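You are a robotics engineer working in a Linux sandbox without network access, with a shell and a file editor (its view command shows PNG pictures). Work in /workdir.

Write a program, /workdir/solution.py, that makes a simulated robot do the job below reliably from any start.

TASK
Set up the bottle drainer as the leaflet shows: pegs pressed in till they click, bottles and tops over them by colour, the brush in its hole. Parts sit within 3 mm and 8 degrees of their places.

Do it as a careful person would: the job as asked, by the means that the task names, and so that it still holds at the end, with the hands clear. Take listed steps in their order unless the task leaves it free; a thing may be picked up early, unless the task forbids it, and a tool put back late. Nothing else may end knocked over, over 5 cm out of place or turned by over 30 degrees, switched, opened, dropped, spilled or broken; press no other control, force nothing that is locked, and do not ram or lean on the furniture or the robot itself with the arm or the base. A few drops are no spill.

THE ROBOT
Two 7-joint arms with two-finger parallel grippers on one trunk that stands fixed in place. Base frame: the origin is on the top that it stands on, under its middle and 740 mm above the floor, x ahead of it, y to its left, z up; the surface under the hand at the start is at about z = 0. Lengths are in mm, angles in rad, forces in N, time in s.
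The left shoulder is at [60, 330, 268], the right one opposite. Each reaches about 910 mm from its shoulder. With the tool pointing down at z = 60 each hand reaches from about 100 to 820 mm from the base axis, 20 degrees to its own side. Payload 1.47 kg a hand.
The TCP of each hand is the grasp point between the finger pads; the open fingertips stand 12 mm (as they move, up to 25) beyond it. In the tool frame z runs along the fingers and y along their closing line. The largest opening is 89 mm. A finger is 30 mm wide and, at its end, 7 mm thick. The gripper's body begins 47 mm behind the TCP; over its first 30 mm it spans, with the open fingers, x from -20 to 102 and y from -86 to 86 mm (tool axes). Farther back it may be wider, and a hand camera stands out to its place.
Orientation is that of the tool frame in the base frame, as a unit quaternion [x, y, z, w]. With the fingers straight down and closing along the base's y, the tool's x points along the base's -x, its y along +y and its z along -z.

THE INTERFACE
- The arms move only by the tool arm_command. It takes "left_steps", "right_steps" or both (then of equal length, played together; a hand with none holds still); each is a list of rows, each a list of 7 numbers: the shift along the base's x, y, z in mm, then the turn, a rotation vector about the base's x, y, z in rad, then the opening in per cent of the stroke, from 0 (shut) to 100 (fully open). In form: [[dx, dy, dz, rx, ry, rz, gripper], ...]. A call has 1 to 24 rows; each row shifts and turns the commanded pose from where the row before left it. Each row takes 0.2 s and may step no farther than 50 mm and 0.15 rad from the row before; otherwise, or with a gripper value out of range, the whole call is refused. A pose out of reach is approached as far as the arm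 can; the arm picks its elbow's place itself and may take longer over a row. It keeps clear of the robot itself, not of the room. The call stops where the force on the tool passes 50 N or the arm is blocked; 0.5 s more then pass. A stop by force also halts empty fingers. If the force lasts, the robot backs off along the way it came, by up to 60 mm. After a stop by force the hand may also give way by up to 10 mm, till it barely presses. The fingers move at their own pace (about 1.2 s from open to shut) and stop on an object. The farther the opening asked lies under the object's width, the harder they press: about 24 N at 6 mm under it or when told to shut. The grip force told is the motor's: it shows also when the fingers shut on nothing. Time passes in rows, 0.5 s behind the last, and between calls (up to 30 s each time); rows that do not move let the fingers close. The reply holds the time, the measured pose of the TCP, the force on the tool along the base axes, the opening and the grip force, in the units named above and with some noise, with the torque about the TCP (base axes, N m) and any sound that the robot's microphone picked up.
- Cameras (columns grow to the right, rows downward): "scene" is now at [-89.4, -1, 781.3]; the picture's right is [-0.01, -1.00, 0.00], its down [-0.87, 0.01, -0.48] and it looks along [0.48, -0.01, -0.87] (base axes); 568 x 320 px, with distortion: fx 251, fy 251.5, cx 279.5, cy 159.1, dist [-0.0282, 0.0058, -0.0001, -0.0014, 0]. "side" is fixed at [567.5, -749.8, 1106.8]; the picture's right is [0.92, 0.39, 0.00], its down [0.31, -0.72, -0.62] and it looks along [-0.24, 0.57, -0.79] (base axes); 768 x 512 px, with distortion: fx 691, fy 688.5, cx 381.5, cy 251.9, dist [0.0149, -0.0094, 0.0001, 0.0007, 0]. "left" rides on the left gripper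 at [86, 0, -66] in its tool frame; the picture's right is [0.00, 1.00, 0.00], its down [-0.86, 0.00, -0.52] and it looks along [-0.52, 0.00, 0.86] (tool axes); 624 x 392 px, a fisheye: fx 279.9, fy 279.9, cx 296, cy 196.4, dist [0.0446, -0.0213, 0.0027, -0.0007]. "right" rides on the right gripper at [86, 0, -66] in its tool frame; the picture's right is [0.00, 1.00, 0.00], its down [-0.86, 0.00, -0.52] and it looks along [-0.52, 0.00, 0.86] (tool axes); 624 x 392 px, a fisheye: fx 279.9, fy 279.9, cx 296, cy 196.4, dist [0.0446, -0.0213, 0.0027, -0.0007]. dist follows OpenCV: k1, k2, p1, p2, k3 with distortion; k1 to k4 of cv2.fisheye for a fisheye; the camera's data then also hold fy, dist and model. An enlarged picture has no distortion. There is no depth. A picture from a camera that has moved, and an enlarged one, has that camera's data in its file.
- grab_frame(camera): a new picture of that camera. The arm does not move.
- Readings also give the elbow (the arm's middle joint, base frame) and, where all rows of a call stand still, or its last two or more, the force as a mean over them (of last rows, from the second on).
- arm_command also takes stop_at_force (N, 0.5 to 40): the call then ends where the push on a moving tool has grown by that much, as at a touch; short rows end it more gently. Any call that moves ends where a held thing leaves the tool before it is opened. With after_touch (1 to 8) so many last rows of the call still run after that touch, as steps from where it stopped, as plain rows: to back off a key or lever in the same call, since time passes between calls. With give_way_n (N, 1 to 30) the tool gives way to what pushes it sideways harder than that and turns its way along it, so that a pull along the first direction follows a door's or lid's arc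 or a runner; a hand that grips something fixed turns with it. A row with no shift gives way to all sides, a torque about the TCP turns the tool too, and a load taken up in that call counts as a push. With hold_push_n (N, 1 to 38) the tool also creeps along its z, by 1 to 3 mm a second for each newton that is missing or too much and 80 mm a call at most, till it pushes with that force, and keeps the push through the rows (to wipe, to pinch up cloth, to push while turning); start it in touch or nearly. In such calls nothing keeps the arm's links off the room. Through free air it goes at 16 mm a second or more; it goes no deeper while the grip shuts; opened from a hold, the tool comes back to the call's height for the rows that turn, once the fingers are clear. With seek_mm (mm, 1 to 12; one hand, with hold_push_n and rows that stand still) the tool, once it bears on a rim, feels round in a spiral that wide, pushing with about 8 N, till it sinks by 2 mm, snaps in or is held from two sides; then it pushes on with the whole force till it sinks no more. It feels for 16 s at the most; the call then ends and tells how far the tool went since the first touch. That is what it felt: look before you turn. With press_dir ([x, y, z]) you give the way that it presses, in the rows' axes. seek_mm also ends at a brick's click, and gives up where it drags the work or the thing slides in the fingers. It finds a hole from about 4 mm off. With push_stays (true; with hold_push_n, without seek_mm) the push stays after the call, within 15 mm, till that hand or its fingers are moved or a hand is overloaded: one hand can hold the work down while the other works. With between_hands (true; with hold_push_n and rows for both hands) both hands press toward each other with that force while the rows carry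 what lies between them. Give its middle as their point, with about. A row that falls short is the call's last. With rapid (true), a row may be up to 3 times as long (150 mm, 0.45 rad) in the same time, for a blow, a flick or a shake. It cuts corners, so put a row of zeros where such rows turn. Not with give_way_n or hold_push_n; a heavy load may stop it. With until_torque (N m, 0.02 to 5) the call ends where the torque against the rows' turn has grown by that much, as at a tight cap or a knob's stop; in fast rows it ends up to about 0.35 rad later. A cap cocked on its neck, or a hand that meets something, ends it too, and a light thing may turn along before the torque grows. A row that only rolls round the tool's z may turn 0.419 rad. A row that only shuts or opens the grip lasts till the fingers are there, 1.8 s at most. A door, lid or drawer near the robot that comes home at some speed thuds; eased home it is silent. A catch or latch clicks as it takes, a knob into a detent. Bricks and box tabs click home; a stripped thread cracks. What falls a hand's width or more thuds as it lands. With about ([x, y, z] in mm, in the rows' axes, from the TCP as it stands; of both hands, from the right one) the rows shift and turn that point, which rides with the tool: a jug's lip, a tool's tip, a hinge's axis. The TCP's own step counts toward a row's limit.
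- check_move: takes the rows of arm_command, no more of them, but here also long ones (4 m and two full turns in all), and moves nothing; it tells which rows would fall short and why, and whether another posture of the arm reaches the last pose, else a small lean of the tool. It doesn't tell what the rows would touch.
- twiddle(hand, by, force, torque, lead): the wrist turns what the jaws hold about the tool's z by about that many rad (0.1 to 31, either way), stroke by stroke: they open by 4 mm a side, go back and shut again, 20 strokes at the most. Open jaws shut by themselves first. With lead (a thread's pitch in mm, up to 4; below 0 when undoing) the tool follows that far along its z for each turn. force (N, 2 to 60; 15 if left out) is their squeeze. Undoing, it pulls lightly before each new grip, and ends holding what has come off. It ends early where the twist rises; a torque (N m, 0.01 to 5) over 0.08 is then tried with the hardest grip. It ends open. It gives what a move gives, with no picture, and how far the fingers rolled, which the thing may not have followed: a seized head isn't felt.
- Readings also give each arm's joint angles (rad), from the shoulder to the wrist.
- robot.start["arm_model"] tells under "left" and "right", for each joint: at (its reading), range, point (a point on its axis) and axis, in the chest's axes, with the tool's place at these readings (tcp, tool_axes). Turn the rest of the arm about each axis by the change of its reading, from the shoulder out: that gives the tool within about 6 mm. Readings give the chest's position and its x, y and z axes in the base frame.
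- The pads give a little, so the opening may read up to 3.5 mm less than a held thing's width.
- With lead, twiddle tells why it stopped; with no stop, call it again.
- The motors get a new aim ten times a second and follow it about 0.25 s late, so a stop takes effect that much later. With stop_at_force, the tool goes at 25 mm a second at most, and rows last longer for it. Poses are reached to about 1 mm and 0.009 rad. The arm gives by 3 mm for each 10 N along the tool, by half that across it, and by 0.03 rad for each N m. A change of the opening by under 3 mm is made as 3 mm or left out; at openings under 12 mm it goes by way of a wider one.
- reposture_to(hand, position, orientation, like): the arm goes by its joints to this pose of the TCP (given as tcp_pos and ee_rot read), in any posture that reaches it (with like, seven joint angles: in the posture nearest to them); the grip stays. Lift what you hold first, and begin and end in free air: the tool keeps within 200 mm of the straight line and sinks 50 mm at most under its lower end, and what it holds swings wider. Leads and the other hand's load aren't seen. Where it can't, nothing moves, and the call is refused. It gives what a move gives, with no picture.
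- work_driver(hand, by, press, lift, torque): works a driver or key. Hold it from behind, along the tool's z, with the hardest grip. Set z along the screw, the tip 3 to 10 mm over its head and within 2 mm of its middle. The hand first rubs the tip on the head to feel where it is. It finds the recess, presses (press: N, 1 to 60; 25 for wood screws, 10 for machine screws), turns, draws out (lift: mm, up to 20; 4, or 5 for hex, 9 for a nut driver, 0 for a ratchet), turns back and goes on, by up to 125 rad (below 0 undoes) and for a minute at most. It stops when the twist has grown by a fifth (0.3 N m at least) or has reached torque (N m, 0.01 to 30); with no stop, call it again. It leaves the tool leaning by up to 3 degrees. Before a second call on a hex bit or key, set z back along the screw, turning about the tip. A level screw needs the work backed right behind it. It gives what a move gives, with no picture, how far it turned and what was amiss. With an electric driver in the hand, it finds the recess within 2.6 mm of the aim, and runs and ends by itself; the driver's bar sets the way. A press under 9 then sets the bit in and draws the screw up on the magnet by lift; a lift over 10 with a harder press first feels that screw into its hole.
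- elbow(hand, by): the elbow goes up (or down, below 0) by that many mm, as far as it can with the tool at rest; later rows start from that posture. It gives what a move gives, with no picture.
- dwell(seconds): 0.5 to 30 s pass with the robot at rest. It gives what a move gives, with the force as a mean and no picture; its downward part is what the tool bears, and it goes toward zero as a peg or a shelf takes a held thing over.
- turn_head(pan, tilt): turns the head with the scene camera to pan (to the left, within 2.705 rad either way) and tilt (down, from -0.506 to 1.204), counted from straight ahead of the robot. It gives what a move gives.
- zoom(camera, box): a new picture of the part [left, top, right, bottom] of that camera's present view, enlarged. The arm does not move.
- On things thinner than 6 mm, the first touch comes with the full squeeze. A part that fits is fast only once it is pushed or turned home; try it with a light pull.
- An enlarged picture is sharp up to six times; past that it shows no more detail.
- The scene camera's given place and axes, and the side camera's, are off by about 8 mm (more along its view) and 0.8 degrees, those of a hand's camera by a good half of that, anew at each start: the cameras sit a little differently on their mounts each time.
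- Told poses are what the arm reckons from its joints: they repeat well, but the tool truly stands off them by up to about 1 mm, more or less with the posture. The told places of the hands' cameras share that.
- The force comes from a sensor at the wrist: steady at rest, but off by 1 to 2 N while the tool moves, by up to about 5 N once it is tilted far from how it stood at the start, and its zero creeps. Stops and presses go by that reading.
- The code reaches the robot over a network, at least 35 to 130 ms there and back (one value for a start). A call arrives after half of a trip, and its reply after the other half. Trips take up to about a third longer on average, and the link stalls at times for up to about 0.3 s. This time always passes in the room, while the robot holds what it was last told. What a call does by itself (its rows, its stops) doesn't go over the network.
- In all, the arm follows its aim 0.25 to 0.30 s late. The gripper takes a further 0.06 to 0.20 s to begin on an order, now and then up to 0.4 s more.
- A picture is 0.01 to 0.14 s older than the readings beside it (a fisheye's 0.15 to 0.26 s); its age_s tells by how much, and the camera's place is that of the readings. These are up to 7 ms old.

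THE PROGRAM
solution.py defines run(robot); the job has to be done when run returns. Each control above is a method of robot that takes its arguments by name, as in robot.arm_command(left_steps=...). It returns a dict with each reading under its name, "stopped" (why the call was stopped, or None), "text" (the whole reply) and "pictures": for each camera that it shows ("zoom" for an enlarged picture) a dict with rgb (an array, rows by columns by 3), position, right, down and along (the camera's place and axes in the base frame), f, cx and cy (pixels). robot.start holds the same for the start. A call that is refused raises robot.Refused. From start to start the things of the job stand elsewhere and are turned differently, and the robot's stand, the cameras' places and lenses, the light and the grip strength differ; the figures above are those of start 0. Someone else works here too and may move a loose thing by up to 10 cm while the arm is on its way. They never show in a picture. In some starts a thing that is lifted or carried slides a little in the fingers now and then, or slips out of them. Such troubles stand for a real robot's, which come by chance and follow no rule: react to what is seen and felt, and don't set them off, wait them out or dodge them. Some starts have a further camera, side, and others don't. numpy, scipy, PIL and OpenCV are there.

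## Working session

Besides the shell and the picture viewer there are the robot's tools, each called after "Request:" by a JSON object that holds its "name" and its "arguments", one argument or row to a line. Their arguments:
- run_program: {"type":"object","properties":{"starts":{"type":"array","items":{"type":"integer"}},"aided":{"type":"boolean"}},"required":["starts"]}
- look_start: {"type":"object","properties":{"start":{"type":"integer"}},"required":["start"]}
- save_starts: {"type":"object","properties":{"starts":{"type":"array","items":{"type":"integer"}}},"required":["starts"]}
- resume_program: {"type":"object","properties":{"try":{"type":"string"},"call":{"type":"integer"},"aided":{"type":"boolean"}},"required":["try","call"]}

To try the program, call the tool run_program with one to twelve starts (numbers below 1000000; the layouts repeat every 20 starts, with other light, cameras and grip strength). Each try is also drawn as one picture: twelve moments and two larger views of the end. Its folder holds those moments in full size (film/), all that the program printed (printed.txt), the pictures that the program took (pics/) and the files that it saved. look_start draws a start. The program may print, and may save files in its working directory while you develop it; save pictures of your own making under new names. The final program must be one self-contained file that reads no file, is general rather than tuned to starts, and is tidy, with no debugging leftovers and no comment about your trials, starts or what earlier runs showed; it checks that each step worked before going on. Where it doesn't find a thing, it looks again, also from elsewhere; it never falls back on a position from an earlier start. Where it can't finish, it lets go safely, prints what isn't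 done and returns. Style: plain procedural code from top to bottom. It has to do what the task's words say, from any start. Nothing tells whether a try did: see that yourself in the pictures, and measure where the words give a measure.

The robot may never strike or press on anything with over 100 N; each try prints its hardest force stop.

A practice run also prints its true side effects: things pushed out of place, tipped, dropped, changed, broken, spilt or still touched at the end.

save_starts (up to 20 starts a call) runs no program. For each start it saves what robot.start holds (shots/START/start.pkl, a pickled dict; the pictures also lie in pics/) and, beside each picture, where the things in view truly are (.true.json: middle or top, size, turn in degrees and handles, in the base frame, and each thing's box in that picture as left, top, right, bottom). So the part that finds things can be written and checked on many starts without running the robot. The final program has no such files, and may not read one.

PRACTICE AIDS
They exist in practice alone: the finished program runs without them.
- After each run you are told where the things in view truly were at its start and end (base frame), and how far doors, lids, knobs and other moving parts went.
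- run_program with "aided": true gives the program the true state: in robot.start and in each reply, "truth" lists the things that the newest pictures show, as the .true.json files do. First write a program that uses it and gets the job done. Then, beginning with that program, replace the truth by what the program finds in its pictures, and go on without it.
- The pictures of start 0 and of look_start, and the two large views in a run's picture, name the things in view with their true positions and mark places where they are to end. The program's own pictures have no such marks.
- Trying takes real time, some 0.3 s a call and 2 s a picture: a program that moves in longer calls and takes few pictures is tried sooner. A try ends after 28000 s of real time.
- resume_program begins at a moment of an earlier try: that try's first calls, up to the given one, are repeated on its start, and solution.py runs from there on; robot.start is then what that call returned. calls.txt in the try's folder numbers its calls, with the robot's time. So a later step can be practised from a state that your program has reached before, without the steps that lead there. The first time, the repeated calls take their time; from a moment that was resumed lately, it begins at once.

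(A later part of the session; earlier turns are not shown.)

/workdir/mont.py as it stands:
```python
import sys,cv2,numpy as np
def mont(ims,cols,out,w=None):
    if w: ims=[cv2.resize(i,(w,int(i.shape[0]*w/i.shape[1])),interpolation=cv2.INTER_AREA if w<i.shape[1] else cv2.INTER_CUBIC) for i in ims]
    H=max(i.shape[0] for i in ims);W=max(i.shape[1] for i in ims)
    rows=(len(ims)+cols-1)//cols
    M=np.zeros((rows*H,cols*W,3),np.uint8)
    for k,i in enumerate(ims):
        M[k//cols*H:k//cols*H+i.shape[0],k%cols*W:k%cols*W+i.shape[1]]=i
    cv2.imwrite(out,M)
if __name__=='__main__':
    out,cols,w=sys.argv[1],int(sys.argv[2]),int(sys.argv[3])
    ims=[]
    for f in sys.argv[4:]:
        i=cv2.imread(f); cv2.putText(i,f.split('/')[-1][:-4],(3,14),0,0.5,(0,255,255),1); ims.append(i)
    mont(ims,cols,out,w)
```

Request:
{"name": "run_program", "arguments": {
  "starts": [1,2,3,4,5,6,7,8,9,13],
  "aided": true
}}

```text
start 1: the program crashed; ended at 14 s after 8 calls; force stops 0; side effects: none; picture: runs/003_start1/film.png
truly, at the start (base frame, mm): drainer base middle [385.0, 42.0, 14.0], turned -88.0 degrees; pink baby bottle middle [337.0, -326.0, 57.0], turned -86.0 degrees; pink bottle top middle [418.0, -232.0, 30.0], turned -86.0 degrees; green baby bottle middle [425.0, -320.0, 57.0], turned -86.0 degrees; green bottle top middle [230.0, -233.0, 30.0], turned 75.0 degrees; blue baby bottle middle [225.0, -321.0, 57.0], turned 107.0 degrees; blue bottle top middle [330.0, -239.0, 30.0], turned -86.0 degrees; teat brush middle [435.0, 330.0, 79.0], turned -90.0 degrees; long peg middle [350.0, 385.0, 54.0], turned -90.0 degrees; long peg middle [350.0, 330.0, 54.0], turned -90.0 degrees; long peg middle [350.0, 275.0, 54.0],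 turned -90.0 degrees; short peg middle [260.0, 385.0, 24.0], turned -90.0 degrees; short peg middle [257.0, 357.0, 11.0], turned -45.0 degrees; short peg middle [260.0, 275.0, 24.0], turned -90.0 degrees; grey tray middle [340.0, 330.0, 13.0], turned -90.0 degrees; drainer leaflet middle [609.0, 22.0, 133.0], turned -88.0 degrees
truly, at the end (base frame, mm): drainer base middle [385.0, 42.0, 14.0], turned -88.0 degrees; pink baby bottle middle [337.0, -326.0, 57.0], turned -86.0 degrees; pink bottle top middle [418.0, -232.0, 30.0], turned -86.0 degrees; green baby bottle middle [425.0, -320.0, 57.0], turned -86.0 degrees; green bottle top middle [230.0, -233.0, 30.0], turned 75.0 degrees; blue baby bottle middle [225.0, -321.0, 57.0], turned 107.0 degrees; blue bottle top middle [330.0, -239.0, 30.0], turned -86.0 degrees; teat brush middle [435.0, 330.0, 79.0], turned -90.0 degrees; long peg middle [350.0, 385.0, 54.0], turned -90.0 degrees; long peg middle [350.0, 330.0, 54.0], turned -90.0 degrees; long peg middle [350.0, 275.0, 54.0], turned -90.0 degrees; short peg middle [260.0, 385.0, 24.0], turned -90.0 degrees; short peg middle [257.0, 357.0, 11.0], turned -45.0 degrees; short peg middle [260.0, 275.0, 24.0], turned -90.0 degrees; glass brush middle [350.0, -735.0, 99.0], turned -90.0 degrees; orange t-shirt middle [159.0, 764.0, 32.0], its own corners (two of the hem, then the upper outer ends) [[71.0, 756.0, 2.0], [144.0, 769.0, 1.0], [204.0, 666.0, 1.0], [100.0, 840.0, 1.0]], the middle of its top edge [246.0, 741.0, 2.0], 21% lying open
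 t 6.4 p [121.7 689.3 360.2] z [-0.  0. -1.] F [0.2, -0.2, -0.1] w 88.8 gf 0.1 q [-0.093, -0.75, -0.853, 2.0, -0.548, 1.672, -2.597] {"left joints allow a turn about the tool's z of": [1.222, -6.283]}
 t 12.9 p [ 121.6 -689.5  359.6] z [-0.  0. -1.] F [-0.3, -0.1, 0.0] w 88.8 gf 0.0 q [0.031, -0.845, -0.883, 1.986, -0.628, 1.742, -2.512] {"right joints allow a turn about the tool's z of": [6.109, -1.222]}
Traceback (most recent call last):
  File "solution.py", line 60, in run
    L=things('drainer leaflet',T)[0]
      ~~~~~~~~~~~~~~~~~~~~~~~~~~~^^^
IndexError: list index out of range

start 2: the program crashed; ended at 13 s after 8 calls; force stops 0; side effects: none; picture: runs/003_start2/film.png
truly, at the start (base frame, mm): drainer base middle [278.0, 49.0, 14.0], turned -132.0 degrees; pink baby bottle middle [293.0, -311.0, 57.0], turned -90.0 degrees; pink bottle top middle [381.0, -224.0, 30.0], turned -90.0 degrees; green baby bottle middle [381.0, -312.0, 57.0], turned -90.0 degrees; green bottle top middle [119.0, -233.0, 26.0], turned 71.0 degrees; blue baby bottle middle [182.0, -343.0, 57.0], turned -4.0 degrees; blue bottle top middle [293.0, -223.0, 30.0], turned -90.0 degrees; teat brush middle [385.0, 330.0, 79.0], turned -90.0 degrees; long peg middle [300.0, 385.0, 54.0], turned -90.0 degrees; long peg middle [300.0, 330.0, 54.0], turned -90.0 degrees; long peg middle [300.0, 275.0, 54.0], turned -90.0 degrees; short peg middle [255.0, 370.0, 11.0], turned 132.0 degrees; short peg middle [210.0, 330.0, 24.0], turned -90.0 degrees; short peg middle [210.0, 275.0, 24.0], turned -90.0 degrees; drainer leaflet middle [559.0, 4.0, 133.0], turned -89.0 degrees; grey tray middle [290.0, 330.0, 13.0], turned -90.0 degrees
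truly, at the end (base frame, mm): drainer base middle [278.0, 49.0, 14.0], turned -132.0 degrees; pink baby bottle middle [293.0, -311.0, 57.0], turned -90.0 degrees; pink bottle top middle [381.0, -224.0, 30.0], turned -90.0 degrees; green baby bottle middle [381.0, -312.0, 57.0], turned -90.0 degrees; green bottle top middle [119.0, -233.0, 26.0], turned 71.0 degrees; blue baby bottle middle [182.0, -343.0, 57.0], turned -4.0 degrees; blue bottle top middle [293.0, -223.0, 30.0], turned -90.0 degrees; teat brush middle [385.0, 330.0, 79.0], turned -90.0 degrees; long peg middle [300.0, 385.0, 54.0], turned -90.0 degrees; long peg middle [300.0, 330.0, 54.0], turned -90.0 degrees; long peg middle [300.0, 275.0, 54.0], turned -90.0 degrees; short peg middle [255.0, 370.0, 11.0], turned 132.0 degrees; short peg middle [210.0, 330.0, 24.0], turned -90.0 degrees; short peg middle [210.0, 275.0, 24.0], turned -90.0 degrees; glass brush middle [300.0, -735.0, 99.0], turned -90.0 degrees; steel beaker middle [215.0, -735.0, 57.0], turned -90.0 degrees
 t 5.4 p [119.5 690.2 360.4] z [ 0. -0. -1.] F [-0.2, -0.3, 0.0] w 88.8 gf 0.0 q [0.262, -1.073, -0.873, 1.951, -0.798, 1.923, -2.33] {"left joints allow a turn about the tool's z of": [1.222, -6.109]}
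 t 11.8 p [ 121.3 -690.4  359.5] z [-0.  0. -1.] F [0.0, -0.2, -0.1] w 88.8 gf 0.2 q [0.016, -0.829, -0.885, 1.984, -0.614, 1.73, -2.529] {"right joints allow a turn about the tool's z of": [6.109, -1.222]}
Traceback (most recent call last):
  File "solution.py", line 60, in run
    L=things('drainer leaflet',T)[0]
      ~~~~~~~~~~~~~~~~~~~~~~~~~~~^^^
IndexError: list index out of range

start 3: the program crashed; ended at 14 s after 8 calls; force stops 0; side effects: none; picture: runs/003_start3/film.png
truly, at the start (base frame, mm): drainer base middle [288.0, 90.0, 14.0], turned -94.0 degrees; pink baby bottle middle [357.0, -258.0, 57.0], turned -84.0 degrees; pink bottle top middle [436.0, -161.0, 30.0], turned -84.0 degrees; green baby bottle middle [445.0, -249.0, 57.0], turned -84.0 degrees; green bottle top middle [261.0, -179.0, 30.0], turned -84.0 degrees; blue baby bottle middle [101.0, -231.0, 53.0], turned 35.0 degrees; blue bottle top middle [348.0, -170.0, 30.0], turned -84.0 degrees; teat brush middle [435.0, 380.0, 79.0], turned -90.0 degrees; long peg middle [350.0, 435.0, 54.0], turned -90.0 degrees; long peg middle [350.0, 380.0, 54.0], turned -90.0 degrees; long peg middle [350.0, 325.0, 54.0], turned -90.0 degrees; short peg middle [307.0, 431.0, 11.0], turned -110.0 degrees; short peg middle [223.0, 363.0, 11.0], turned -42.0 degrees; short peg middle [260.0, 325.0, 24.0], turned -90.0 degrees; grey tray middle [340.0, 380.0, 13.0], turned -90.0 degrees; drainer leaflet middle [615.0, 85.0, 133.0], turned -90.0 degrees
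truly, at the end (base frame, mm): drainer base middle [288.0, 90.0, 14.0], turned -94.0 degrees; pink baby bottle middle [357.0, -258.0, 57.0], turned -84.0 degrees; pink bottle top middle [436.0, -161.0, 30.0], turned -84.0 degrees; green baby bottle middle [445.0, -249.0, 57.0], turned -84.0 degrees; green bottle top middle [261.0, -179.0, 30.0], turned -84.0 degrees; blue baby bottle middle [101.0, -231.0, 53.0], turned 35.0 degrees; blue bottle top middle [348.0, -170.0, 30.0], turned -84.0 degrees; teat brush middle [435.0, 380.0, 79.0], turned -90.0 degrees; long peg middle [350.0, 435.0, 54.0], turned -90.0 degrees; long peg middle [350.0, 380.0, 54.0], turned -90.0 degrees; long peg middle [350.0, 325.0, 54.0], turned -90.0 degrees; short peg middle [307.0, 431.0, 11.0], turned -110.0 degrees; short peg middle [223.0, 363.0, 11.0], turned -42.0 degrees; short peg middle [260.0, 325.0, 24.0], turned -90.0 degrees; glass brush middle [350.0, -685.0, 99.0], turned -90.0 degrees; steel beaker middle [265.0, -685.0, 57.0], turned -90.0 degrees
 t 5.8 p [119.3 690.2 359. ] z [ 0.01  0.   -1.  ] F [-0.1, 0.2, -0.2] w 88.8 gf 0.0 q [0.101, -0.925, -0.888, 1.981, -0.686, 1.789, -2.459] {"left joints allow a turn about the tool's z of": [1.222, -6.109]}
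 t 12.6 p [ 118.9 -690.7  359.9] z [ 0.  0. -1.] F [-0.1, 0.2, -0.6] w 88.8 gf 0.0 q [-0.269, -0.632, -0.798, 2.011, -0.436, 1.6, -2.716] {"right joints allow a turn about the tool's z of": [6.283, -1.222]}
Traceback (most recent call last):
  File "solution.py", line 60, in run
    L=things('drainer leaflet',T)[0]
      ~~~~~~~~~~~~~~~~~~~~~~~~~~~^^^
IndexError: list index out of range

start 4: the program crashed; ended at 15 s after 8 calls; force stops 0; side effects: none; picture: runs/003_start4/film.png
truly, at the start (base frame, mm): drainer base middle [279.0, 21.0, 14.0], turned -112.0 degrees; pink baby bottle middle [290.0, -304.0, 57.0], turned -90.0 degrees; pink bottle top middle [378.0, -216.0, 30.0], turned -90.0 degrees; green baby bottle middle [378.0, -304.0, 57.0], turned -90.0 degrees; green bottle top middle [184.0, -206.0, 30.0], turned 178.0 degrees; blue baby bottle middle [175.0, -296.0, 57.0], turned 111.0 degrees; blue bottle top middle [290.0, -216.0, 30.0], turned -90.0 degrees; teat brush middle [387.0, 338.0, 79.0], turned -87.0 degrees; long peg middle [300.0, 389.0, 54.0], turned -87.0 degrees; long peg middle [302.0, 334.0, 54.0], turned -87.0 degrees; long peg middle [305.0, 279.0, 54.0], turned -87.0 degrees; short peg middle [249.0, 354.0, 11.0], turned 102.0 degrees; short peg middle [212.0, 330.0, 24.0], turned -87.0 degrees; short peg middle [215.0, 275.0, 24.0], turned -87.0 degrees; drainer leaflet middle [560.0, 72.0, 133.0], turned -92.0 degrees; grey tray middle [292.0, 333.0, 13.0], turned -87.0 degrees
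truly, at the end (base frame, mm): drainer base middle [279.0, 21.0, 14.0], turned -112.0 degrees; pink baby bottle middle [290.0, -304.0, 57.0], turned -90.0 degrees; pink bottle top middle [378.0, -216.0, 30.0], turned -90.0 degrees; green baby bottle middle [378.0, -304.0, 57.0], turned -90.0 degrees; green bottle top middle [184.0, -206.0, 30.0], turned 178.0 degrees; blue baby bottle middle [175.0, -296.0, 57.0], turned 111.0 degrees; blue bottle top middle [290.0, -216.0, 30.0], turned -90.0 degrees; teat brush middle [387.0, 338.0, 79.0], turned -87.0 degrees; long peg middle [300.0, 389.0, 54.0], turned -87.0 degrees; long peg middle [302.0, 334.0, 54.0], turned -87.0 degrees; long peg middle [305.0, 279.0, 54.0], turned -87.0 degrees; short peg middle [249.0, 354.0, 11.0], turned 102.0 degrees; short peg middle [212.0, 330.0, 24.0], turned -87.0 degrees; short peg middle [215.0, 275.0, 24.0], turned -87.0 degrees; glass brush middle [300.0, -735.0, 99.0], turned -90.0 degrees; steel beaker middle [215.0, -735.0, 57.0], turned -90.0 degrees
 t 6.7 p [120.4 691.8 359.8] z [ 0.  0. -1.] F [0.0, -0.1, 0.0] w 88.8 gf 0.2 q [-0.086, -0.752, -0.864, 1.997, -0.552, 1.67, -2.594] {"left joints allow a turn about the tool's z of": [1.222, -6.283]}
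 t 13.5 p [ 120.1 -691.2  360. ] z [ 0. -0. -1.] F [0.2, 0.1, -0.5] w 88.8 gf 0.0 q [0.157, -0.967, -0.888, 1.967, -0.723, 1.831, -2.423] {"right joints allow a turn about the tool's z of": [6.109, -1.222]}
Traceback (most recent call last):
  File "solution.py", line 60, in run
    L=things('drainer leaflet',T)[0]
      ~~~~~~~~~~~~~~~~~~~~~~~~~~~^^^
IndexError: list index out of range

start 5: the program crashed; ended at 13 s after 8 calls; force stops 0; side effects: none; picture: runs/003_start5/film.png
truly, at the start (base frame, mm): drainer base middle [278.0, 177.0, 14.0], turned -13.0 degrees; pink baby bottle middle [291.0, -194.0, 57.0], turned -94.0 degrees; pink bottle top middle [385.0, -112.0, 30.0], turned -94.0 degrees; green baby bottle middle [379.0, -200.0, 57.0], turned -94.0 degrees; green bottle top middle [219.0, -87.0, 30.0], turned 139.0 degrees; blue baby bottle middle [32.0, -196.0, 53.0], turned -178.0 degrees; blue bottle top middle [297.0, -106.0, 30.0], turned -94.0 degrees; teat brush middle [383.0, 425.0, 79.0], turned -87.0 degrees; long peg middle [295.0, 476.0, 54.0], turned -87.0 degrees; long peg middle [298.0, 421.0, 54.0], turned -87.0 degrees; long peg middle [301.0, 366.0, 54.0], turned -87.0 degrees; short peg middle [171.0, 482.0, 11.0], turned 169.0 degrees; short peg middle [208.0, 416.0, 24.0], turned -87.0 degrees; short peg middle [211.0, 361.0, 24.0], turned -87.0 degrees; drainer leaflet middle [562.0, 147.0, 133.0], turned -89.0 degrees; grey tray middle [288.0, 420.0, 13.0], turned -87.0 degrees
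truly, at the end (base frame, mm): drainer base middle [278.0, 177.0, 14.0], turned -13.0 degrees; pink baby bottle middle [291.0, -194.0, 57.0], turned -94.0 degrees; pink bottle top middle [385.0, -112.0, 30.0], turned -94.0 degrees; green baby bottle middle [379.0, -200.0, 57.0], turned -94.0 degrees; green bottle top middle [219.0, -87.0, 30.0], turned 139.0 degrees; blue baby bottle middle [32.0, -196.0, 53.0], turned -178.0 degrees; blue bottle top middle [297.0, -106.0, 30.0], turned -94.0 degrees; teat brush middle [383.0, 425.0, 79.0], turned -87.0 degrees; long peg middle [295.0, 476.0, 54.0], turned -87.0 degrees; long peg middle [298.0, 421.0, 54.0], turned -87.0 degrees; long peg middle [301.0, 366.0, 54.0], turned -87.0 degrees; short peg middle [171.0, 482.0, 11.0], turned 169.0 degrees; short peg middle [208.0, 416.0, 24.0], turned -87.0 degrees; short peg middle [211.0, 361.0, 24.0], turned -87.0 degrees; glass brush middle [300.0, -635.0, 99.0], turned -90.0 degrees; steel beaker middle [215.0, -635.0, 57.0], turned -90.0 degrees
 t 4.3 p [119.1 690.2 359.8] z [ 0. -0. -1.] F [0.4, 0.4, 0.0] w 88.7 gf 0.1 q [-1.644, -0.386, 0.185, 2.035, 0.073, 1.485, 3.063] {"left joints allow a turn about the tool's z of": [6.283, 0.0]}
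 t 12.0 p [ 121.2 -689.2  359.3] z [-0.01  0.   -1.  ] F [0.3, 0.0, 0.3] w 88.7 gf 0.0 q [-0.161, -0.693, -0.836, 2.004, -0.499, 1.642, -2.641] {"right joints allow a turn about the tool's z of": [6.283, -1.222]}
Traceback (most recent call last):
  File "solution.py", line 60, in run
    L=things('drainer leaflet',T)[0]
      ~~~~~~~~~~~~~~~~~~~~~~~~~~~^^^
IndexError: list index out of range

start 6: the program crashed; ended at 14 s after 8 calls; force stops 0; side effects: none; picture: runs/003_start6/film.png
truly, at the start (base frame, mm): drainer base middle [280.0, -67.0, 14.0], turned 6.0 degrees; pink baby bottle middle [356.0, -347.0, 57.0], turned -89.0 degrees; pink bottle top middle [443.0, -258.0, 30.0], turned -89.0 degrees; green baby bottle middle [444.0, -346.0, 57.0], turned -89.0 degrees; green bottle top middle [267.0, -260.0, 30.0], turned -89.0 degrees; blue baby bottle middle [177.0, -359.0, 53.0], turned 113.0 degrees; blue bottle top middle [355.0, -259.0, 30.0], turned -89.0 degrees; teat brush middle [444.0, 285.0, 79.0], turned -88.0 degrees; long peg middle [356.0, 336.0, 54.0], turned -88.0 degrees; long peg middle [359.0, 281.0, 54.0], turned -88.0 degrees; long peg middle [361.0, 226.0, 54.0], turned -88.0 degrees; short peg middle [328.0, 319.0, 11.0], turned -72.0 degrees; short peg middle [289.0, 267.0, 11.0], turned 45.0 degrees; short peg middle [271.0, 223.0, 24.0], turned -88.0 degrees; drainer leaflet middle [615.0, -15.0, 133.0], turned -90.0 degrees; cream tray middle [356.0, -303.0, 6.0], turned -89.0 degrees
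truly, at the end (base frame, mm): drainer base middle [280.0, -67.0, 14.0], turned 6.0 degrees; pink baby bottle middle [356.0, -347.0, 57.0], turned -89.0 degrees; pink bottle top middle [443.0, -258.0, 30.0], turned -89.0 degrees; green baby bottle middle [444.0, -346.0, 57.0], turned -89.0 degrees; green bottle top middle [267.0, -260.0, 30.0], turned -89.0 degrees; blue baby bottle middle [177.0, -359.0, 53.0], turned 113.0 degrees; blue bottle top middle [355.0, -259.0, 30.0], turned -89.0 degrees; teat brush middle [444.0, 285.0, 79.0], turned -88.0 degrees; long peg middle [356.0, 336.0, 54.0], turned -88.0 degrees; long peg middle [359.0, 281.0, 54.0], turned -88.0 degrees; long peg middle [361.0, 226.0, 54.0], turned -88.0 degrees; short peg middle [328.0, 319.0, 11.0], turned -72.0 degrees; short peg middle [289.0, 267.0, 11.0], turned 45.0 degrees; short peg middle [271.0, 223.0, 24.0], turned -88.0 degrees; orange t-shirt middle [158.0, 714.0, 32.0], its own corners (two of the hem, then the upper outer ends) [[71.0, 706.0, 2.0], [144.0, 719.0, 1.0], [204.0, 616.0, 1.0], [100.0, 790.0, 1.0]], the middle of its top edge [246.0, 691.0, 2.0], 21% lying open; glass brush middle [350.0, -785.0, 99.0], turned -90.0 degrees
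 t 6.9 p [120.5 691.2 359.8] z [-0.   -0.01 -1.  ] F [0.0, 0.1, 0.0] w 88.7 gf 0.0 q [-0.087, -0.737, -0.869, 1.988, -0.539, 1.677, -2.606] {"left joints allow a turn about the tool's z of": [1.222, -6.283]}
 t 13.3 p [ 120.9 -690.4  360.3] z [ 0.01 -0.   -1.  ] F [0.1, 0.2, 0.3] w 88.7 gf 0.0 q [0.351, -1.162, -0.848, 1.941, -0.86, 2.0, -2.267] {"right joints allow a turn about the tool's z of": [6.109, -1.222]}
Traceback (most recent call last):
  File "solution.py", line 60, in run
    L=things('drainer leaflet',T)[0]
      ~~~~~~~~~~~~~~~~~~~~~~~~~~~^^^
IndexError: list index out of range

start 7: the program crashed; ended at 14 s after 8 calls; force stops 0; side effects: none; picture: runs/003_start7/film.png
truly, at the start (base frame, mm): drainer base middle [331.0, 120.0, 14.0], turned -17.0 degrees; pink baby bottle middle [351.0, -245.0, 57.0], turned -91.0 degrees; pink bottle top middle [441.0, -159.0, 30.0], turned -91.0 degrees; green baby bottle middle [439.0, -247.0, 57.0], turned -91.0 degrees; green bottle top middle [245.0, -176.0, 30.0], turned -119.0 degrees; blue baby bottle middle [157.0, -194.0, 53.0], turned -172.0 degrees; blue bottle top middle [353.0, -157.0, 30.0], turned -91.0 degrees; teat brush middle [438.0, 376.0, 79.0], turned -92.0 degrees; long peg middle [354.0, 433.0, 54.0], turned -92.0 degrees; long peg middle [353.0, 378.0, 54.0], turned -92.0 degrees; long peg middle [351.0, 323.0, 54.0], turned -92.0 degrees; short peg middle [225.0, 405.0, 11.0], turned 28.0 degrees; short peg middle [225.0, 349.0, 11.0], turned 52.0 degrees; short peg middle [261.0, 326.0, 24.0], turned -92.0 degrees; grey tray middle [343.0, 379.0, 13.0], turned -92.0 degrees; cream tray middle [352.0, -201.0, 6.0], turned -91.0 degrees
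truly, at the end (base frame, mm): drainer base middle [331.0, 120.0, 14.0], turned -17.0 degrees; pink baby bottle middle [351.0, -245.0, 57.0], turned -91.0 degrees; pink bottle top middle [441.0, -159.0, 30.0], turned -91.0 degrees; green baby bottle middle [439.0, -247.0, 57.0], turned -91.0 degrees; green bottle top middle [245.0, -176.0, 30.0], turned -119.0 degrees; blue baby bottle middle [157.0, -194.0, 53.0], turned -172.0 degrees; blue bottle top middle [353.0, -157.0, 30.0], turned -91.0 degrees; teat brush middle [438.0, 376.0, 79.0], turned -92.0 degrees; long peg middle [354.0, 433.0, 54.0], turned -92.0 degrees; long peg middle [353.0, 378.0, 54.0], turned -92.0 degrees; long peg middle [351.0, 323.0, 54.0], turned -92.0 degrees; short peg middle [225.0, 405.0, 11.0], turned 28.0 degrees; short peg middle [225.0, 349.0, 11.0], turned 52.0 degrees; short peg middle [261.0, 326.0, 24.0], turned -92.0 degrees; glass brush middle [350.0, -685.0, 99.0], turned -90.0 degrees; steel beaker middle [265.0, -685.0, 57.0], turned -90.0 degrees
 t 5.3 p [118.8 690.1 360.3] z [ 0.  0. -1.] F [-0.1, 0.0, 0.2] w 88.8 gf 0.0 q [0.442, -1.253, -0.812, 1.927, -0.923, 2.096, -2.21] {"left joints allow a turn about the tool's z of": [1.222, -6.109]}
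 t 12.4 p [ 120.8 -690.6  360.2] z [-0.    0.01 -1.  ] F [0.1, 0.0, 0.2] w 88.8 gf 0.1 q [-0.075, -0.752, -0.867, 1.99, -0.55, 1.681, -2.595] {"right joints allow a turn about the tool's z of": [6.283, -1.222]}
Traceback (most recent call last):
  File "solution.py", line 60, in run
    L=things('drainer leaflet',T)[0]
      ~~~~~~~~~~~~~~~~~~~~~~~~~~~^^^
IndexError: list index out of range

start 8: the program crashed; ended at 15 s after 8 calls; force stops 0; side effects: none; picture: runs/003_start8/film.png
truly, at the start (base frame, mm): drainer base middle [330.0, 81.0, 14.0], turned 82.0 degrees; pink baby bottle middle [358.0, -277.0, 57.0], turned -88.0 degrees; pink bottle top middle [443.0, -186.0, 30.0], turned -88.0 degrees; green baby bottle middle [446.0, -274.0, 57.0], turned -88.0 degrees; green bottle top middle [153.0, -179.0, 26.0], turned -134.0 degrees; blue baby bottle middle [254.0, -274.0, 57.0], turned 18.0 degrees; blue bottle top middle [355.0, -189.0, 30.0], turned -88.0 degrees; teat brush middle [436.0, 385.0, 79.0], turned -86.0 degrees; long peg middle [348.0, 434.0, 54.0], turned -86.0 degrees; long peg middle [351.0, 379.0, 54.0], turned -86.0 degrees; long peg middle [355.0, 324.0, 54.0], turned -86.0 degrees; short peg middle [257.0, 449.0, 11.0], turned 177.0 degrees; short peg middle [219.0, 356.0, 11.0], turned -103.0 degrees; short peg middle [266.0, 318.0, 24.0], turned -86.0 degrees; drainer leaflet middle [615.0, 85.0, 133.0], turned -90.0 degrees; cream tray middle [356.0, -233.0, 6.0], turned -88.0 degrees
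truly, at the end (base frame, mm): drainer base middle [330.0, 81.0, 14.0], turned 82.0 degrees; pink baby bottle middle [358.0, -277.0, 57.0], turned -88.0 degrees; pink bottle top middle [443.0, -186.0, 30.0], turned -88.0 degrees; green baby bottle middle [446.0, -274.0, 57.0], turned -88.0 degrees; green bottle top middle [153.0, -179.0, 26.0], turned -134.0 degrees; blue baby bottle middle [254.0, -274.0, 57.0], turned 18.0 degrees; blue bottle top middle [355.0, -189.0, 30.0], turned -88.0 degrees; teat brush middle [436.0, 385.0, 79.0], turned -86.0 degrees; long peg middle [348.0, 434.0, 54.0], turned -86.0 degrees; long peg middle [351.0, 379.0, 54.0], turned -86.0 degrees; long peg middle [355.0, 324.0, 54.0], turned -86.0 degrees; short peg middle [257.0, 449.0, 11.0], turned 177.0 degrees; short peg middle [219.0, 356.0, 11.0], turned -103.0 degrees; short peg middle [266.0, 318.0, 24.0], turned -86.0 degrees; glass brush middle [350.0, -685.0, 99.0], turned -90.0 degrees; steel beaker middle [265.0, -685.0, 57.0], turned -90.0 degrees
 t 6.4 p [119.8 690.2 360.9] z [-0.  0. -1.] F [0.0, -0.3, 0.0] w 88.8 gf 0.0 q [0.194, -0.998, -0.883, 1.96, -0.749, 1.864, -2.396] {"left joints allow a turn about the tool's z of": [1.222, -6.109]}
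 t 13.9 p [ 120.9 -690.8  359.3] z [-0.  0. -1.] F [0.1, 0.0, 0.3] w 88.8 gf 0.1 q [-0.157, -0.698, -0.841, 2.002, -0.499, 1.641, -2.649] {"right joints allow a turn about the tool's z of": [6.283, -1.222]}
Traceback (most recent call last):
  File "solution.py", line 60, in run
    L=things('drainer leaflet',T)[0]
      ~~~~~~~~~~~~~~~~~~~~~~~~~~~^^^
IndexError: list index out of range

start 9: the program crashed; ended at 14 s after 8 calls; force stops 0; side effects: none; picture: runs/003_start9/film.png
truly, at the start (base frame, mm): drainer base middle [262.0, 77.0, 14.0], turned 15.0 degrees; pink baby bottle middle [303.0, -286.0, 57.0], turned -87.0 degrees; pink bottle top middle [387.0, -195.0, 30.0], turned -87.0 degrees; green baby bottle middle [391.0, -283.0, 57.0], turned -87.0 degrees; green bottle top middle [116.0, -246.0, 26.0], turned 12.0 degrees; blue baby bottle middle [195.0, -315.0, 57.0], turned -111.0 degrees; blue bottle top middle [299.0, -199.0, 30.0], turned -87.0 degrees; teat brush middle [389.0, 352.0, 79.0], turned -82.0 degrees; long peg middle [297.0, 395.0, 54.0], turned -82.0 degrees; long peg middle [305.0, 340.0, 54.0], turned -82.0 degrees; long peg middle [312.0, 286.0, 54.0], turned -82.0 degrees; short peg middle [186.0, 412.0, 11.0], turned -171.0 degrees; short peg middle [238.0, 354.0, 11.0], turned -135.0 degrees; short peg middle [223.0, 274.0, 24.0], turned -82.0 degrees; drainer leaflet middle [560.0, 24.0, 133.0], turned -90.0 degrees; cream tray middle [301.0, -243.0, 6.0], turned -87.0 degrees
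truly, at the end (base frame, mm): drainer base middle [262.0, 77.0, 14.0], turned 15.0 degrees; pink baby bottle middle [303.0, -286.0, 57.0], turned -87.0 degrees; pink bottle top middle [387.0, -195.0, 30.0], turned -87.0 degrees; green baby bottle middle [391.0, -283.0, 57.0], turned -87.0 degrees; green bottle top middle [116.0, -246.0, 26.0], turned 12.0 degrees; blue baby bottle middle [195.0, -315.0, 57.0], turned -111.0 degrees; blue bottle top middle [299.0, -199.0, 30.0], turned -87.0 degrees; teat brush middle [389.0, 352.0, 79.0], turned -82.0 degrees; long peg middle [297.0, 395.0, 54.0], turned -82.0 degrees; long peg middle [305.0, 340.0, 54.0], turned -82.0 degrees; long peg middle [312.0, 286.0, 54.0], turned -82.0 degrees; short peg middle [186.0, 412.0, 11.0], turned -171.0 degrees; short peg middle [238.0, 354.0, 11.0], turned -135.0 degrees; short peg middle [223.0, 274.0, 24.0], turned -82.0 degrees; glass brush middle [300.0, -735.0, 99.0], turned -90.0 degrees; steel beaker middle [215.0, -735.0, 57.0], turned -90.0 degrees
 t 5.7 p [119.4 690.4 359.6] z [ 0.   -0.01 -1.  ] F [0.1, 0.0, -0.2] w 88.9 gf 0.0 q [0.262, -1.072, -0.876, 1.951, -0.794, 1.92, -2.342] {"left joints allow a turn about the tool's z of": [1.222, -6.109]}
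 t 12.9 p [ 119.8 -691.2  359. ] z [ 0.  0. -1.] F [0.1, 0.3, 0.1] w 88.9 gf 0.0 q [-0.082, -0.752, -0.867, 1.995, -0.55, 1.676, -2.599] {"right joints allow a turn about the tool's z of": [6.283, -1.222]}
Traceback (most recent call last):
  File "solution.py", line 60, in run
    L=things('drainer leaflet',T)[0]
      ~~~~~~~~~~~~~~~~~~~~~~~~~~~^^^
IndexError: list index out of range

start 13: the program crashed; ended at 13 s after 8 calls; force stops 0; side effects: none; picture: runs/003_start13/film.png
truly, at the start (base frame, mm): drainer base middle [315.0, -228.0, 14.0], turned -23.0 degrees; pink baby bottle middle [340.0, -554.0, 57.0], turned -90.0 degrees; pink bottle top middle [428.0, -466.0, 30.0], turned -90.0 degrees; green baby bottle middle [428.0, -554.0, 57.0], turned -90.0 degrees; green bottle top middle [227.0, -462.0, 30.0], turned -172.0 degrees; blue baby bottle middle [53.0, -523.0, 53.0], turned 32.0 degrees; blue bottle top middle [340.0, -466.0, 30.0], turned -90.0 degrees; teat brush middle [435.0, 80.0, 79.0], turned -90.0 degrees; long peg middle [350.0, 135.0, 54.0], turned -90.0 degrees; long peg middle [350.0, 80.0, 54.0], turned -90.0 degrees; long peg middle [350.0, 25.0, 54.0], turned -90.0 degrees; short peg middle [235.0, 160.0, 11.0], turned -18.0 degrees; short peg middle [220.0, 78.0, 11.0], turned -131.0 degrees; short peg middle [260.0, 25.0, 24.0], turned -90.0 degrees; drainer leaflet middle [611.0, -152.0, 133.0], turned -90.0 degrees; yellow tea towel middle [288.0, -787.0, 28.0], its own corners [[285.0, -830.0, 1.0], [256.0, -908.0, 1.0], [338.0, -792.0, 1.0], [334.0, -653.0, 1.0]], 19% lying open
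truly, at the end (base frame, mm): drainer base middle [315.0, -228.0, 14.0], turned -23.0 degrees; pink baby bottle middle [340.0, -554.0, 57.0], turned -90.0 degrees; pink bottle top middle [428.0, -466.0, 30.0], turned -90.0 degrees; green baby bottle middle [428.0, -554.0, 57.0], turned -90.0 degrees; green bottle top middle [227.0, -462.0, 30.0], turned -172.0 degrees; blue baby bottle middle [53.0, -523.0, 53.0], turned 32.0 degrees; blue bottle top middle [340.0, -466.0, 30.0], turned -90.0 degrees; teat brush middle [435.0, 80.0, 79.0], turned -90.0 degrees; long peg middle [350.0, 135.0, 54.0], turned -90.0 degrees; long peg middle [350.0, 80.0, 54.0], turned -90.0 degrees; long peg middle [350.0, 25.0, 54.0], turned -90.0 degrees; short peg middle [235.0, 160.0, 11.0], turned -18.0 degrees; short peg middle [220.0, 78.0, 11.0], turned -131.0 degrees; short peg middle [260.0, 25.0, 24.0], turned -90.0 degrees; orange t-shirt middle [159.0, 514.0, 32.0], its own corners (two of the hem, then the upper outer ends) [[71.0, 506.0, 2.0], [144.0, 519.0, 1.0], [204.0, 416.0, 1.0], [100.0, 590.0, 1.0]], the middle of its top edge [246.0, 491.0, 2.0], 21% lying open; yellow tea towel middle [288.0, -787.0, 28.0], its own corners [[285.0, -830.0, 1.0], [256.0, -908.0, 1.0], [338.0, -792.0, 1.0], [334.0, -653.0, 1.0]], 19% lying open
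 t 6.3 p [119.9 689.2 359.7] z [ 0.  0. -1.] F [-0.1, 0.4, 0.1] w 88.8 gf 0.0 q [-0.262, -0.642, -0.794, 2.016, -0.442, 1.602, -2.707] {"left joints allow a turn about the tool's z of": [1.222, -6.283]}
 t 10.9 p [ 119.1 -690.   360. ] z [ 0.01 -0.01 -1.  ] F [0.0, -0.2, -0.4] w 88.8 gf 0.0 q [-1.646, -0.389, 0.185, 2.039, 0.077, 1.48, 3.058] {"right joints allow a turn about the tool's z of": [0.0, -6.283]}
Traceback (most recent call last):
  File "solution.py", line 60, in run
    L=things('drainer leaflet',T)[0]
      ~~~~~~~~~~~~~~~~~~~~~~~~~~~^^^
IndexError: list index out of range
```

```bash
cd /workdir; python3 mont.py tmp/a.png 3 0 runs/003_start{1,3,4,5,6,13}/pics/008_scene.png; for s in 1 2 3 4 5 6 7 8 9 13; do cat runs/003_start$s/pics/008_scene.json | python3 -c "import json,sys;d=json.load(sys.stdin);print(d['position'],d['along'],d['f'])"; done
```

```text
[ WARN:0@0.005] global loadsave.cpp:275 findDecoder imread_('runs/003_start1/pics/008_scene.png'): can't open/read file: check file path/integrity
[ WARN:0@0.005] global loadsave.cpp:275 findDecoder imread_('runs/003_start3/pics/008_scene.png'): can't open/read file: check file path/integrity
[ WARN:0@0.005] global loadsave.cpp:275 findDecoder imread_('runs/003_start4/pics/008_scene.png'): can't open/read file: check file path/integrity
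[ WARN:0@0.005] global loadsave.cpp:275 findDecoder imread_('runs/003_start5/pics/008_scene.png'): can't open/read file: check file path/integrity
[ WARN:0@0.005] global loadsave.cpp:275 findDecoder imread_('runs/003_start6/pics/008_scene.png'): can't open/read file: check file path/integrity
[ WARN:0@0.005] global loadsave.cpp:275 findDecoder imread_('runs/003_start13/pics/008_scene.png'): can't open/read file: check file path/integrity
Traceback (most recent call last):
  File "/workdir/mont.py", line 15, in <module>
    mont(ims,cols,out,w)
    ~~~~^^^^^^^^^^^^^^^^
  File "/workdir/mont.py", line 4, in mont
    H=max(i.shape[0] for i in ims);W=max(i.shape[1] for i in ims)
  File "/workdir/mont.py", line 4, in <genexpr>
    H=max(i.shape[0] for i in ims);W=max(i.shape[1] for i in ims)
          ^^^^^^^
AttributeError: 'NoneType' object has no attribute 'shape'
cat: runs/003_start1/pics/008_scene.json: No such file or directory
Traceback (most recent call last):
  File "<string>", line 1, in <module>
    import json,sys;d=json.load(sys.stdin);print(d['position'],d['along'],d['f'])
                      ~~~~~~~~~^^^^^^^^^^^
json.decoder.JSONDecodeError: Expecting value: line 1 column 1 (char 0)
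cat: runs/003_start2/pics/008_scene.json: No such file or directory
Traceback (most recent call last):
  File "<string>", line 1, in <module>
    import json,sys;d=json.load(sys.stdin);print(d['position'],d['along'],d['f'])
                      ~~~~~~~~~^^^^^^^^^^^
json.decoder.JSONDecodeError: Expecting value: line 1 column 1 (char 0)
cat: runs/003_start3/pics/008_scene.json: No such file or directory
Traceback (most recent call last):
  File "<string>", line 1, in <module>
    import json,sys;d=json.load(sys.stdin);print(d['position'],d['along'],d['f'])
                      ~~~~~~~~~^^^^^^^^^^^
json.decoder.JSONDecodeError: Expecting value: line 1 column 1 (char 0)
cat: runs/003_start4/pics/008_scene.json: No such file or directory
Traceback (most recent call last):
  File "<string>", line 1, in <module>
    import json,sys;d=json.load(sys.stdin);print(d['position'],d['along'],d['f'])
                      ~~~~~~~~~^^^^^^^^^^^
json.decoder.JSONDecodeError: Expecting value: line 1 column 1 (char 0)
cat: runs/003_start5/pics/008_scene.json: No such file or directory
Traceback (most recent call last):
  File "<string>", line 1, in <module>
    import json,sys;d=json.load(sys.stdin);print(d['position'],d['along'],d['f'])
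                      ~~~~~~~~~^^^^^^^^^^^
json.decoder.JSONDecodeError: Expecting value: line 1 column 1 (char 0)
cat: runs/003_start6/pics/008_scene.json: No such file or directory
Traceback (most recent call last):
  File "<string>", line 1, in <module>
    import json,sys;d=json.load(sys.stdin);print(d['position'],d['along'],d['f'])
                      ~~~~~~~~~^^^^^^^^^^^
json.decoder.JSONDecodeError: Expecting value: line 1 column 1 (char 0)
cat: runs/003_start7/pics/008_scene.json: No such file or directory
Traceback (most recent call last):
  File "<string>", line 1, in <module>
    import json,sys;d=json.load(sys.stdin);print(d['position'],d['along'],d['f'])
                      ~~~~~~~~~^^^^^^^^^^^
json.decoder.JSONDecodeError: Expecting value: line 1 column 1 (char 0)
cat: runs/003_start8/pics/008_scene.json: No such file or directory
Traceback (most recent call last):
  File "<string>", line 1, in <module>
    import json,sys;d=json.load(sys.stdin);print(d['position'],d['along'],d['f'])
                      ~~~~~~~~~^^^^^^^^^^^
json.decoder.JSONDecodeError: Expecting value: line 1 column 1 (char 0)
cat: runs/003_start9/pics/008_scene.json: No such file or directory
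Traceback (most recent call last):
  File "<string>", line 1, in <module>
    import json,sys;d=json.load(sys.stdin);print(d['position'],d['along'],d['f'])
                      ~~~~~~~~~^^^^^^^^^^^
json.decoder.JSONDecodeError: Expecting value: line 1 column 1 (char 0)
cat: runs/003_start13/pics/008_scene.json: No such file or directory
Traceback (most recent call last):
  File "<string>", line 1, in <module>
    import json,sys;d=json.load(sys.stdin);print(d['position'],d['along'],d['f'])
                      ~~~~~~~~~^^^^^^^^^^^
json.decoder.JSONDecodeError: Expecting value: line 1 column 1 (char 0)
```

View /workdir/tmp/a.png

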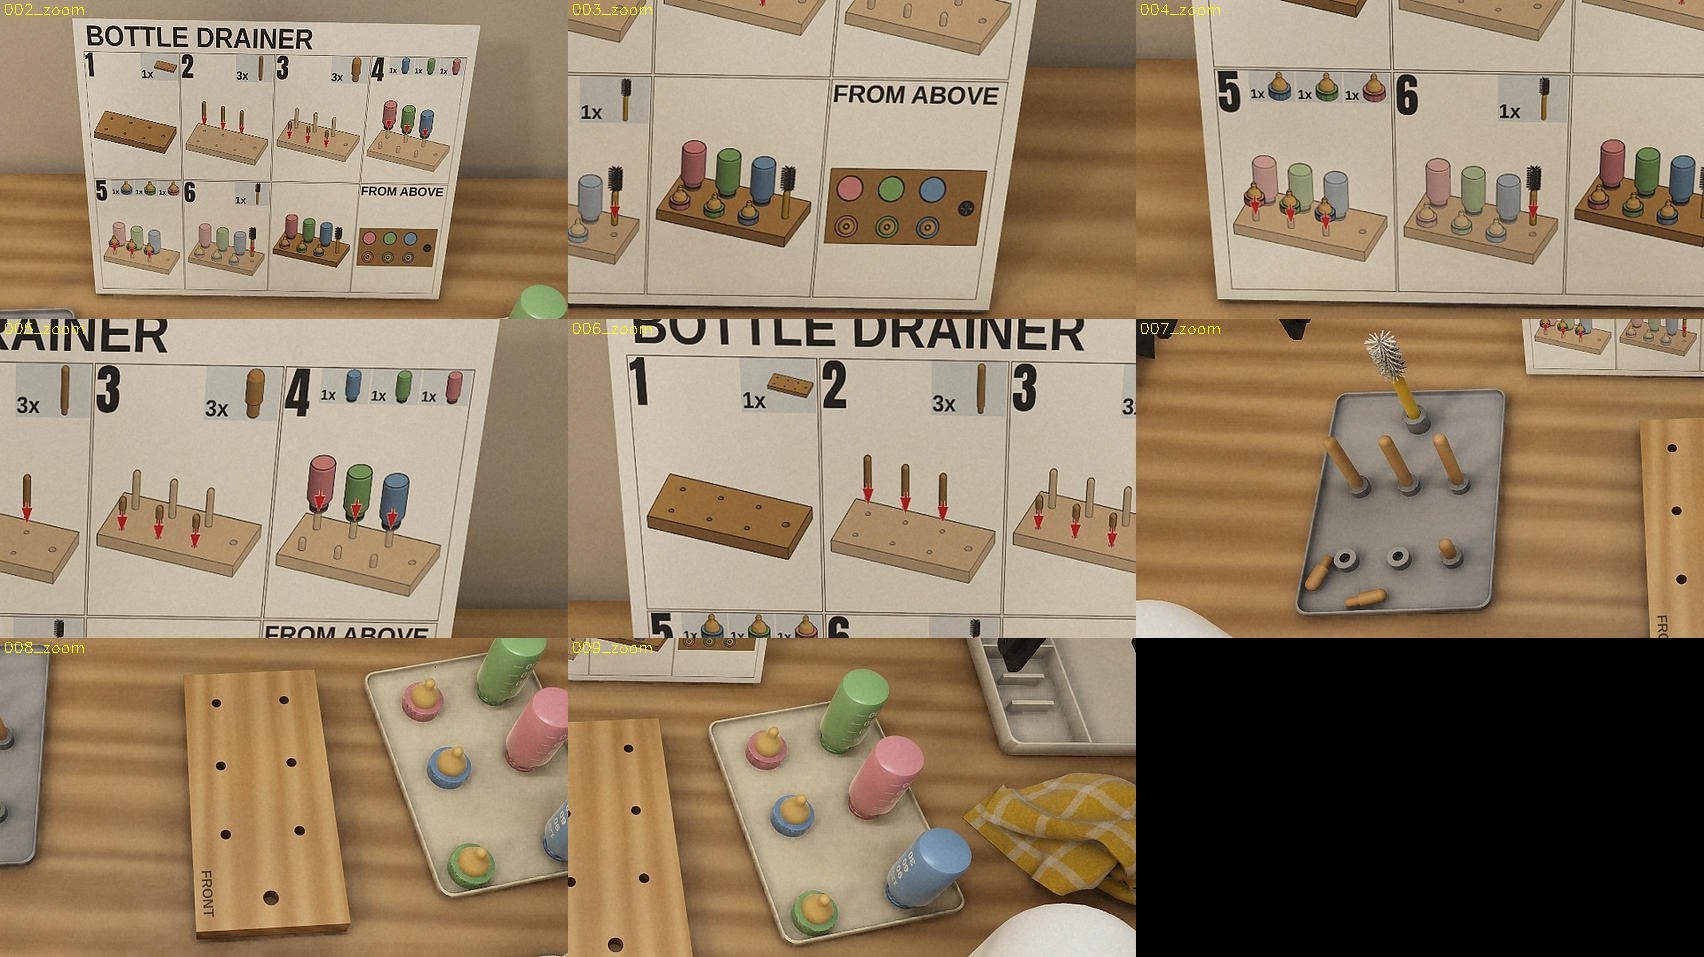

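```bash
cd /workdir; ls runs/003_start1/pics | tr '\n' ' '; python3 mont.py tmp/a.png 3 0 $(for s in 1 3 4 5 6 13; do ls runs/003_start$s/pics/*scene.png | tail -1; done) 2>&1 | tail -1
python3 - <<'E' 2>&1 | tail -30
import pickle,cv2,numpy as np,json,glob,sys
sys.path.insert(0,'.')
from lib0 import *
from mont import mont
ims=[]
for s in range(20):
    d=pickle.load(open(f'shots/{s}/start.pkl','rb'))
    print(s,d['pictures']['scene']['f'],d['pictures']['left']['f'],d['pictures']['right']['f'],d['pictures']['left']['rgb'].shape,d['pictures']['left']['cx'],d['pictures']['left']['cy'],end=' | ')
E
```

```text
000_left.json 000_left.png 000_right.json 000_right.png 000_scene.json 000_scene.png 000_side.json 000_side.png 010_scene.json 010_scene.png 0 251.0 279.9 279.9 (392, 624, 3) 296.0 196.4 | 1 244.9 279.9 279.9 (392, 624, 3) 296.0 196.4 | 2 217.0 279.9 279.9 (392, 624, 3) 296.0 196.4 | 3 205.4 279.9 279.9 (392, 624, 3) 296.0 196.4 | 4 204.3 279.9 279.9 (392, 624, 3) 296.0 196.4 | 5 274.7 279.9 279.9 (392, 624, 3) 296.0 196.4 | 6 250.7 279.9 279.9 (392, 624, 3) 296.0 196.4 | 7 228.1 279.9 279.9 (392, 624, 3) 296.0 196.4 | 8 270.6 279.9 279.9 (392, 624, 3) 296.0 196.4 | 9 231.0 279.9 279.9 (392, 624, 3) 296.0 196.4 | 10 240.4 279.9 279.9 (392, 624, 3) 296.0 196.4 | 11 250.2 279.9 279.9 (392, 624, 3) 296.0 196.4 | 12 244.5 279.9 279.9 (392, 624, 3) 296.0 196.4 | 13 206.7 279.9 279.9 (392, 624, 3) 296.0 196.4 | 14 230.8 279.9 279.9 (392, 624, 3) 296.0 196.4 | 15 235.9 279.9 279.9 (392, 624, 3) 296.0 196.4 | 16 250.1 279.9 279.9 (392, 624, 3) 296.0 196.4 | 17 255.5 279.9 279.9 (392, 624, 3) 296.0 196.4 | 18 263.7 279.9 279.9 (392, 624, 3) 296.0 196.4 | 19 257.7 279.9 279.9 (392, 624, 3) 296.0 196.4 | 
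```

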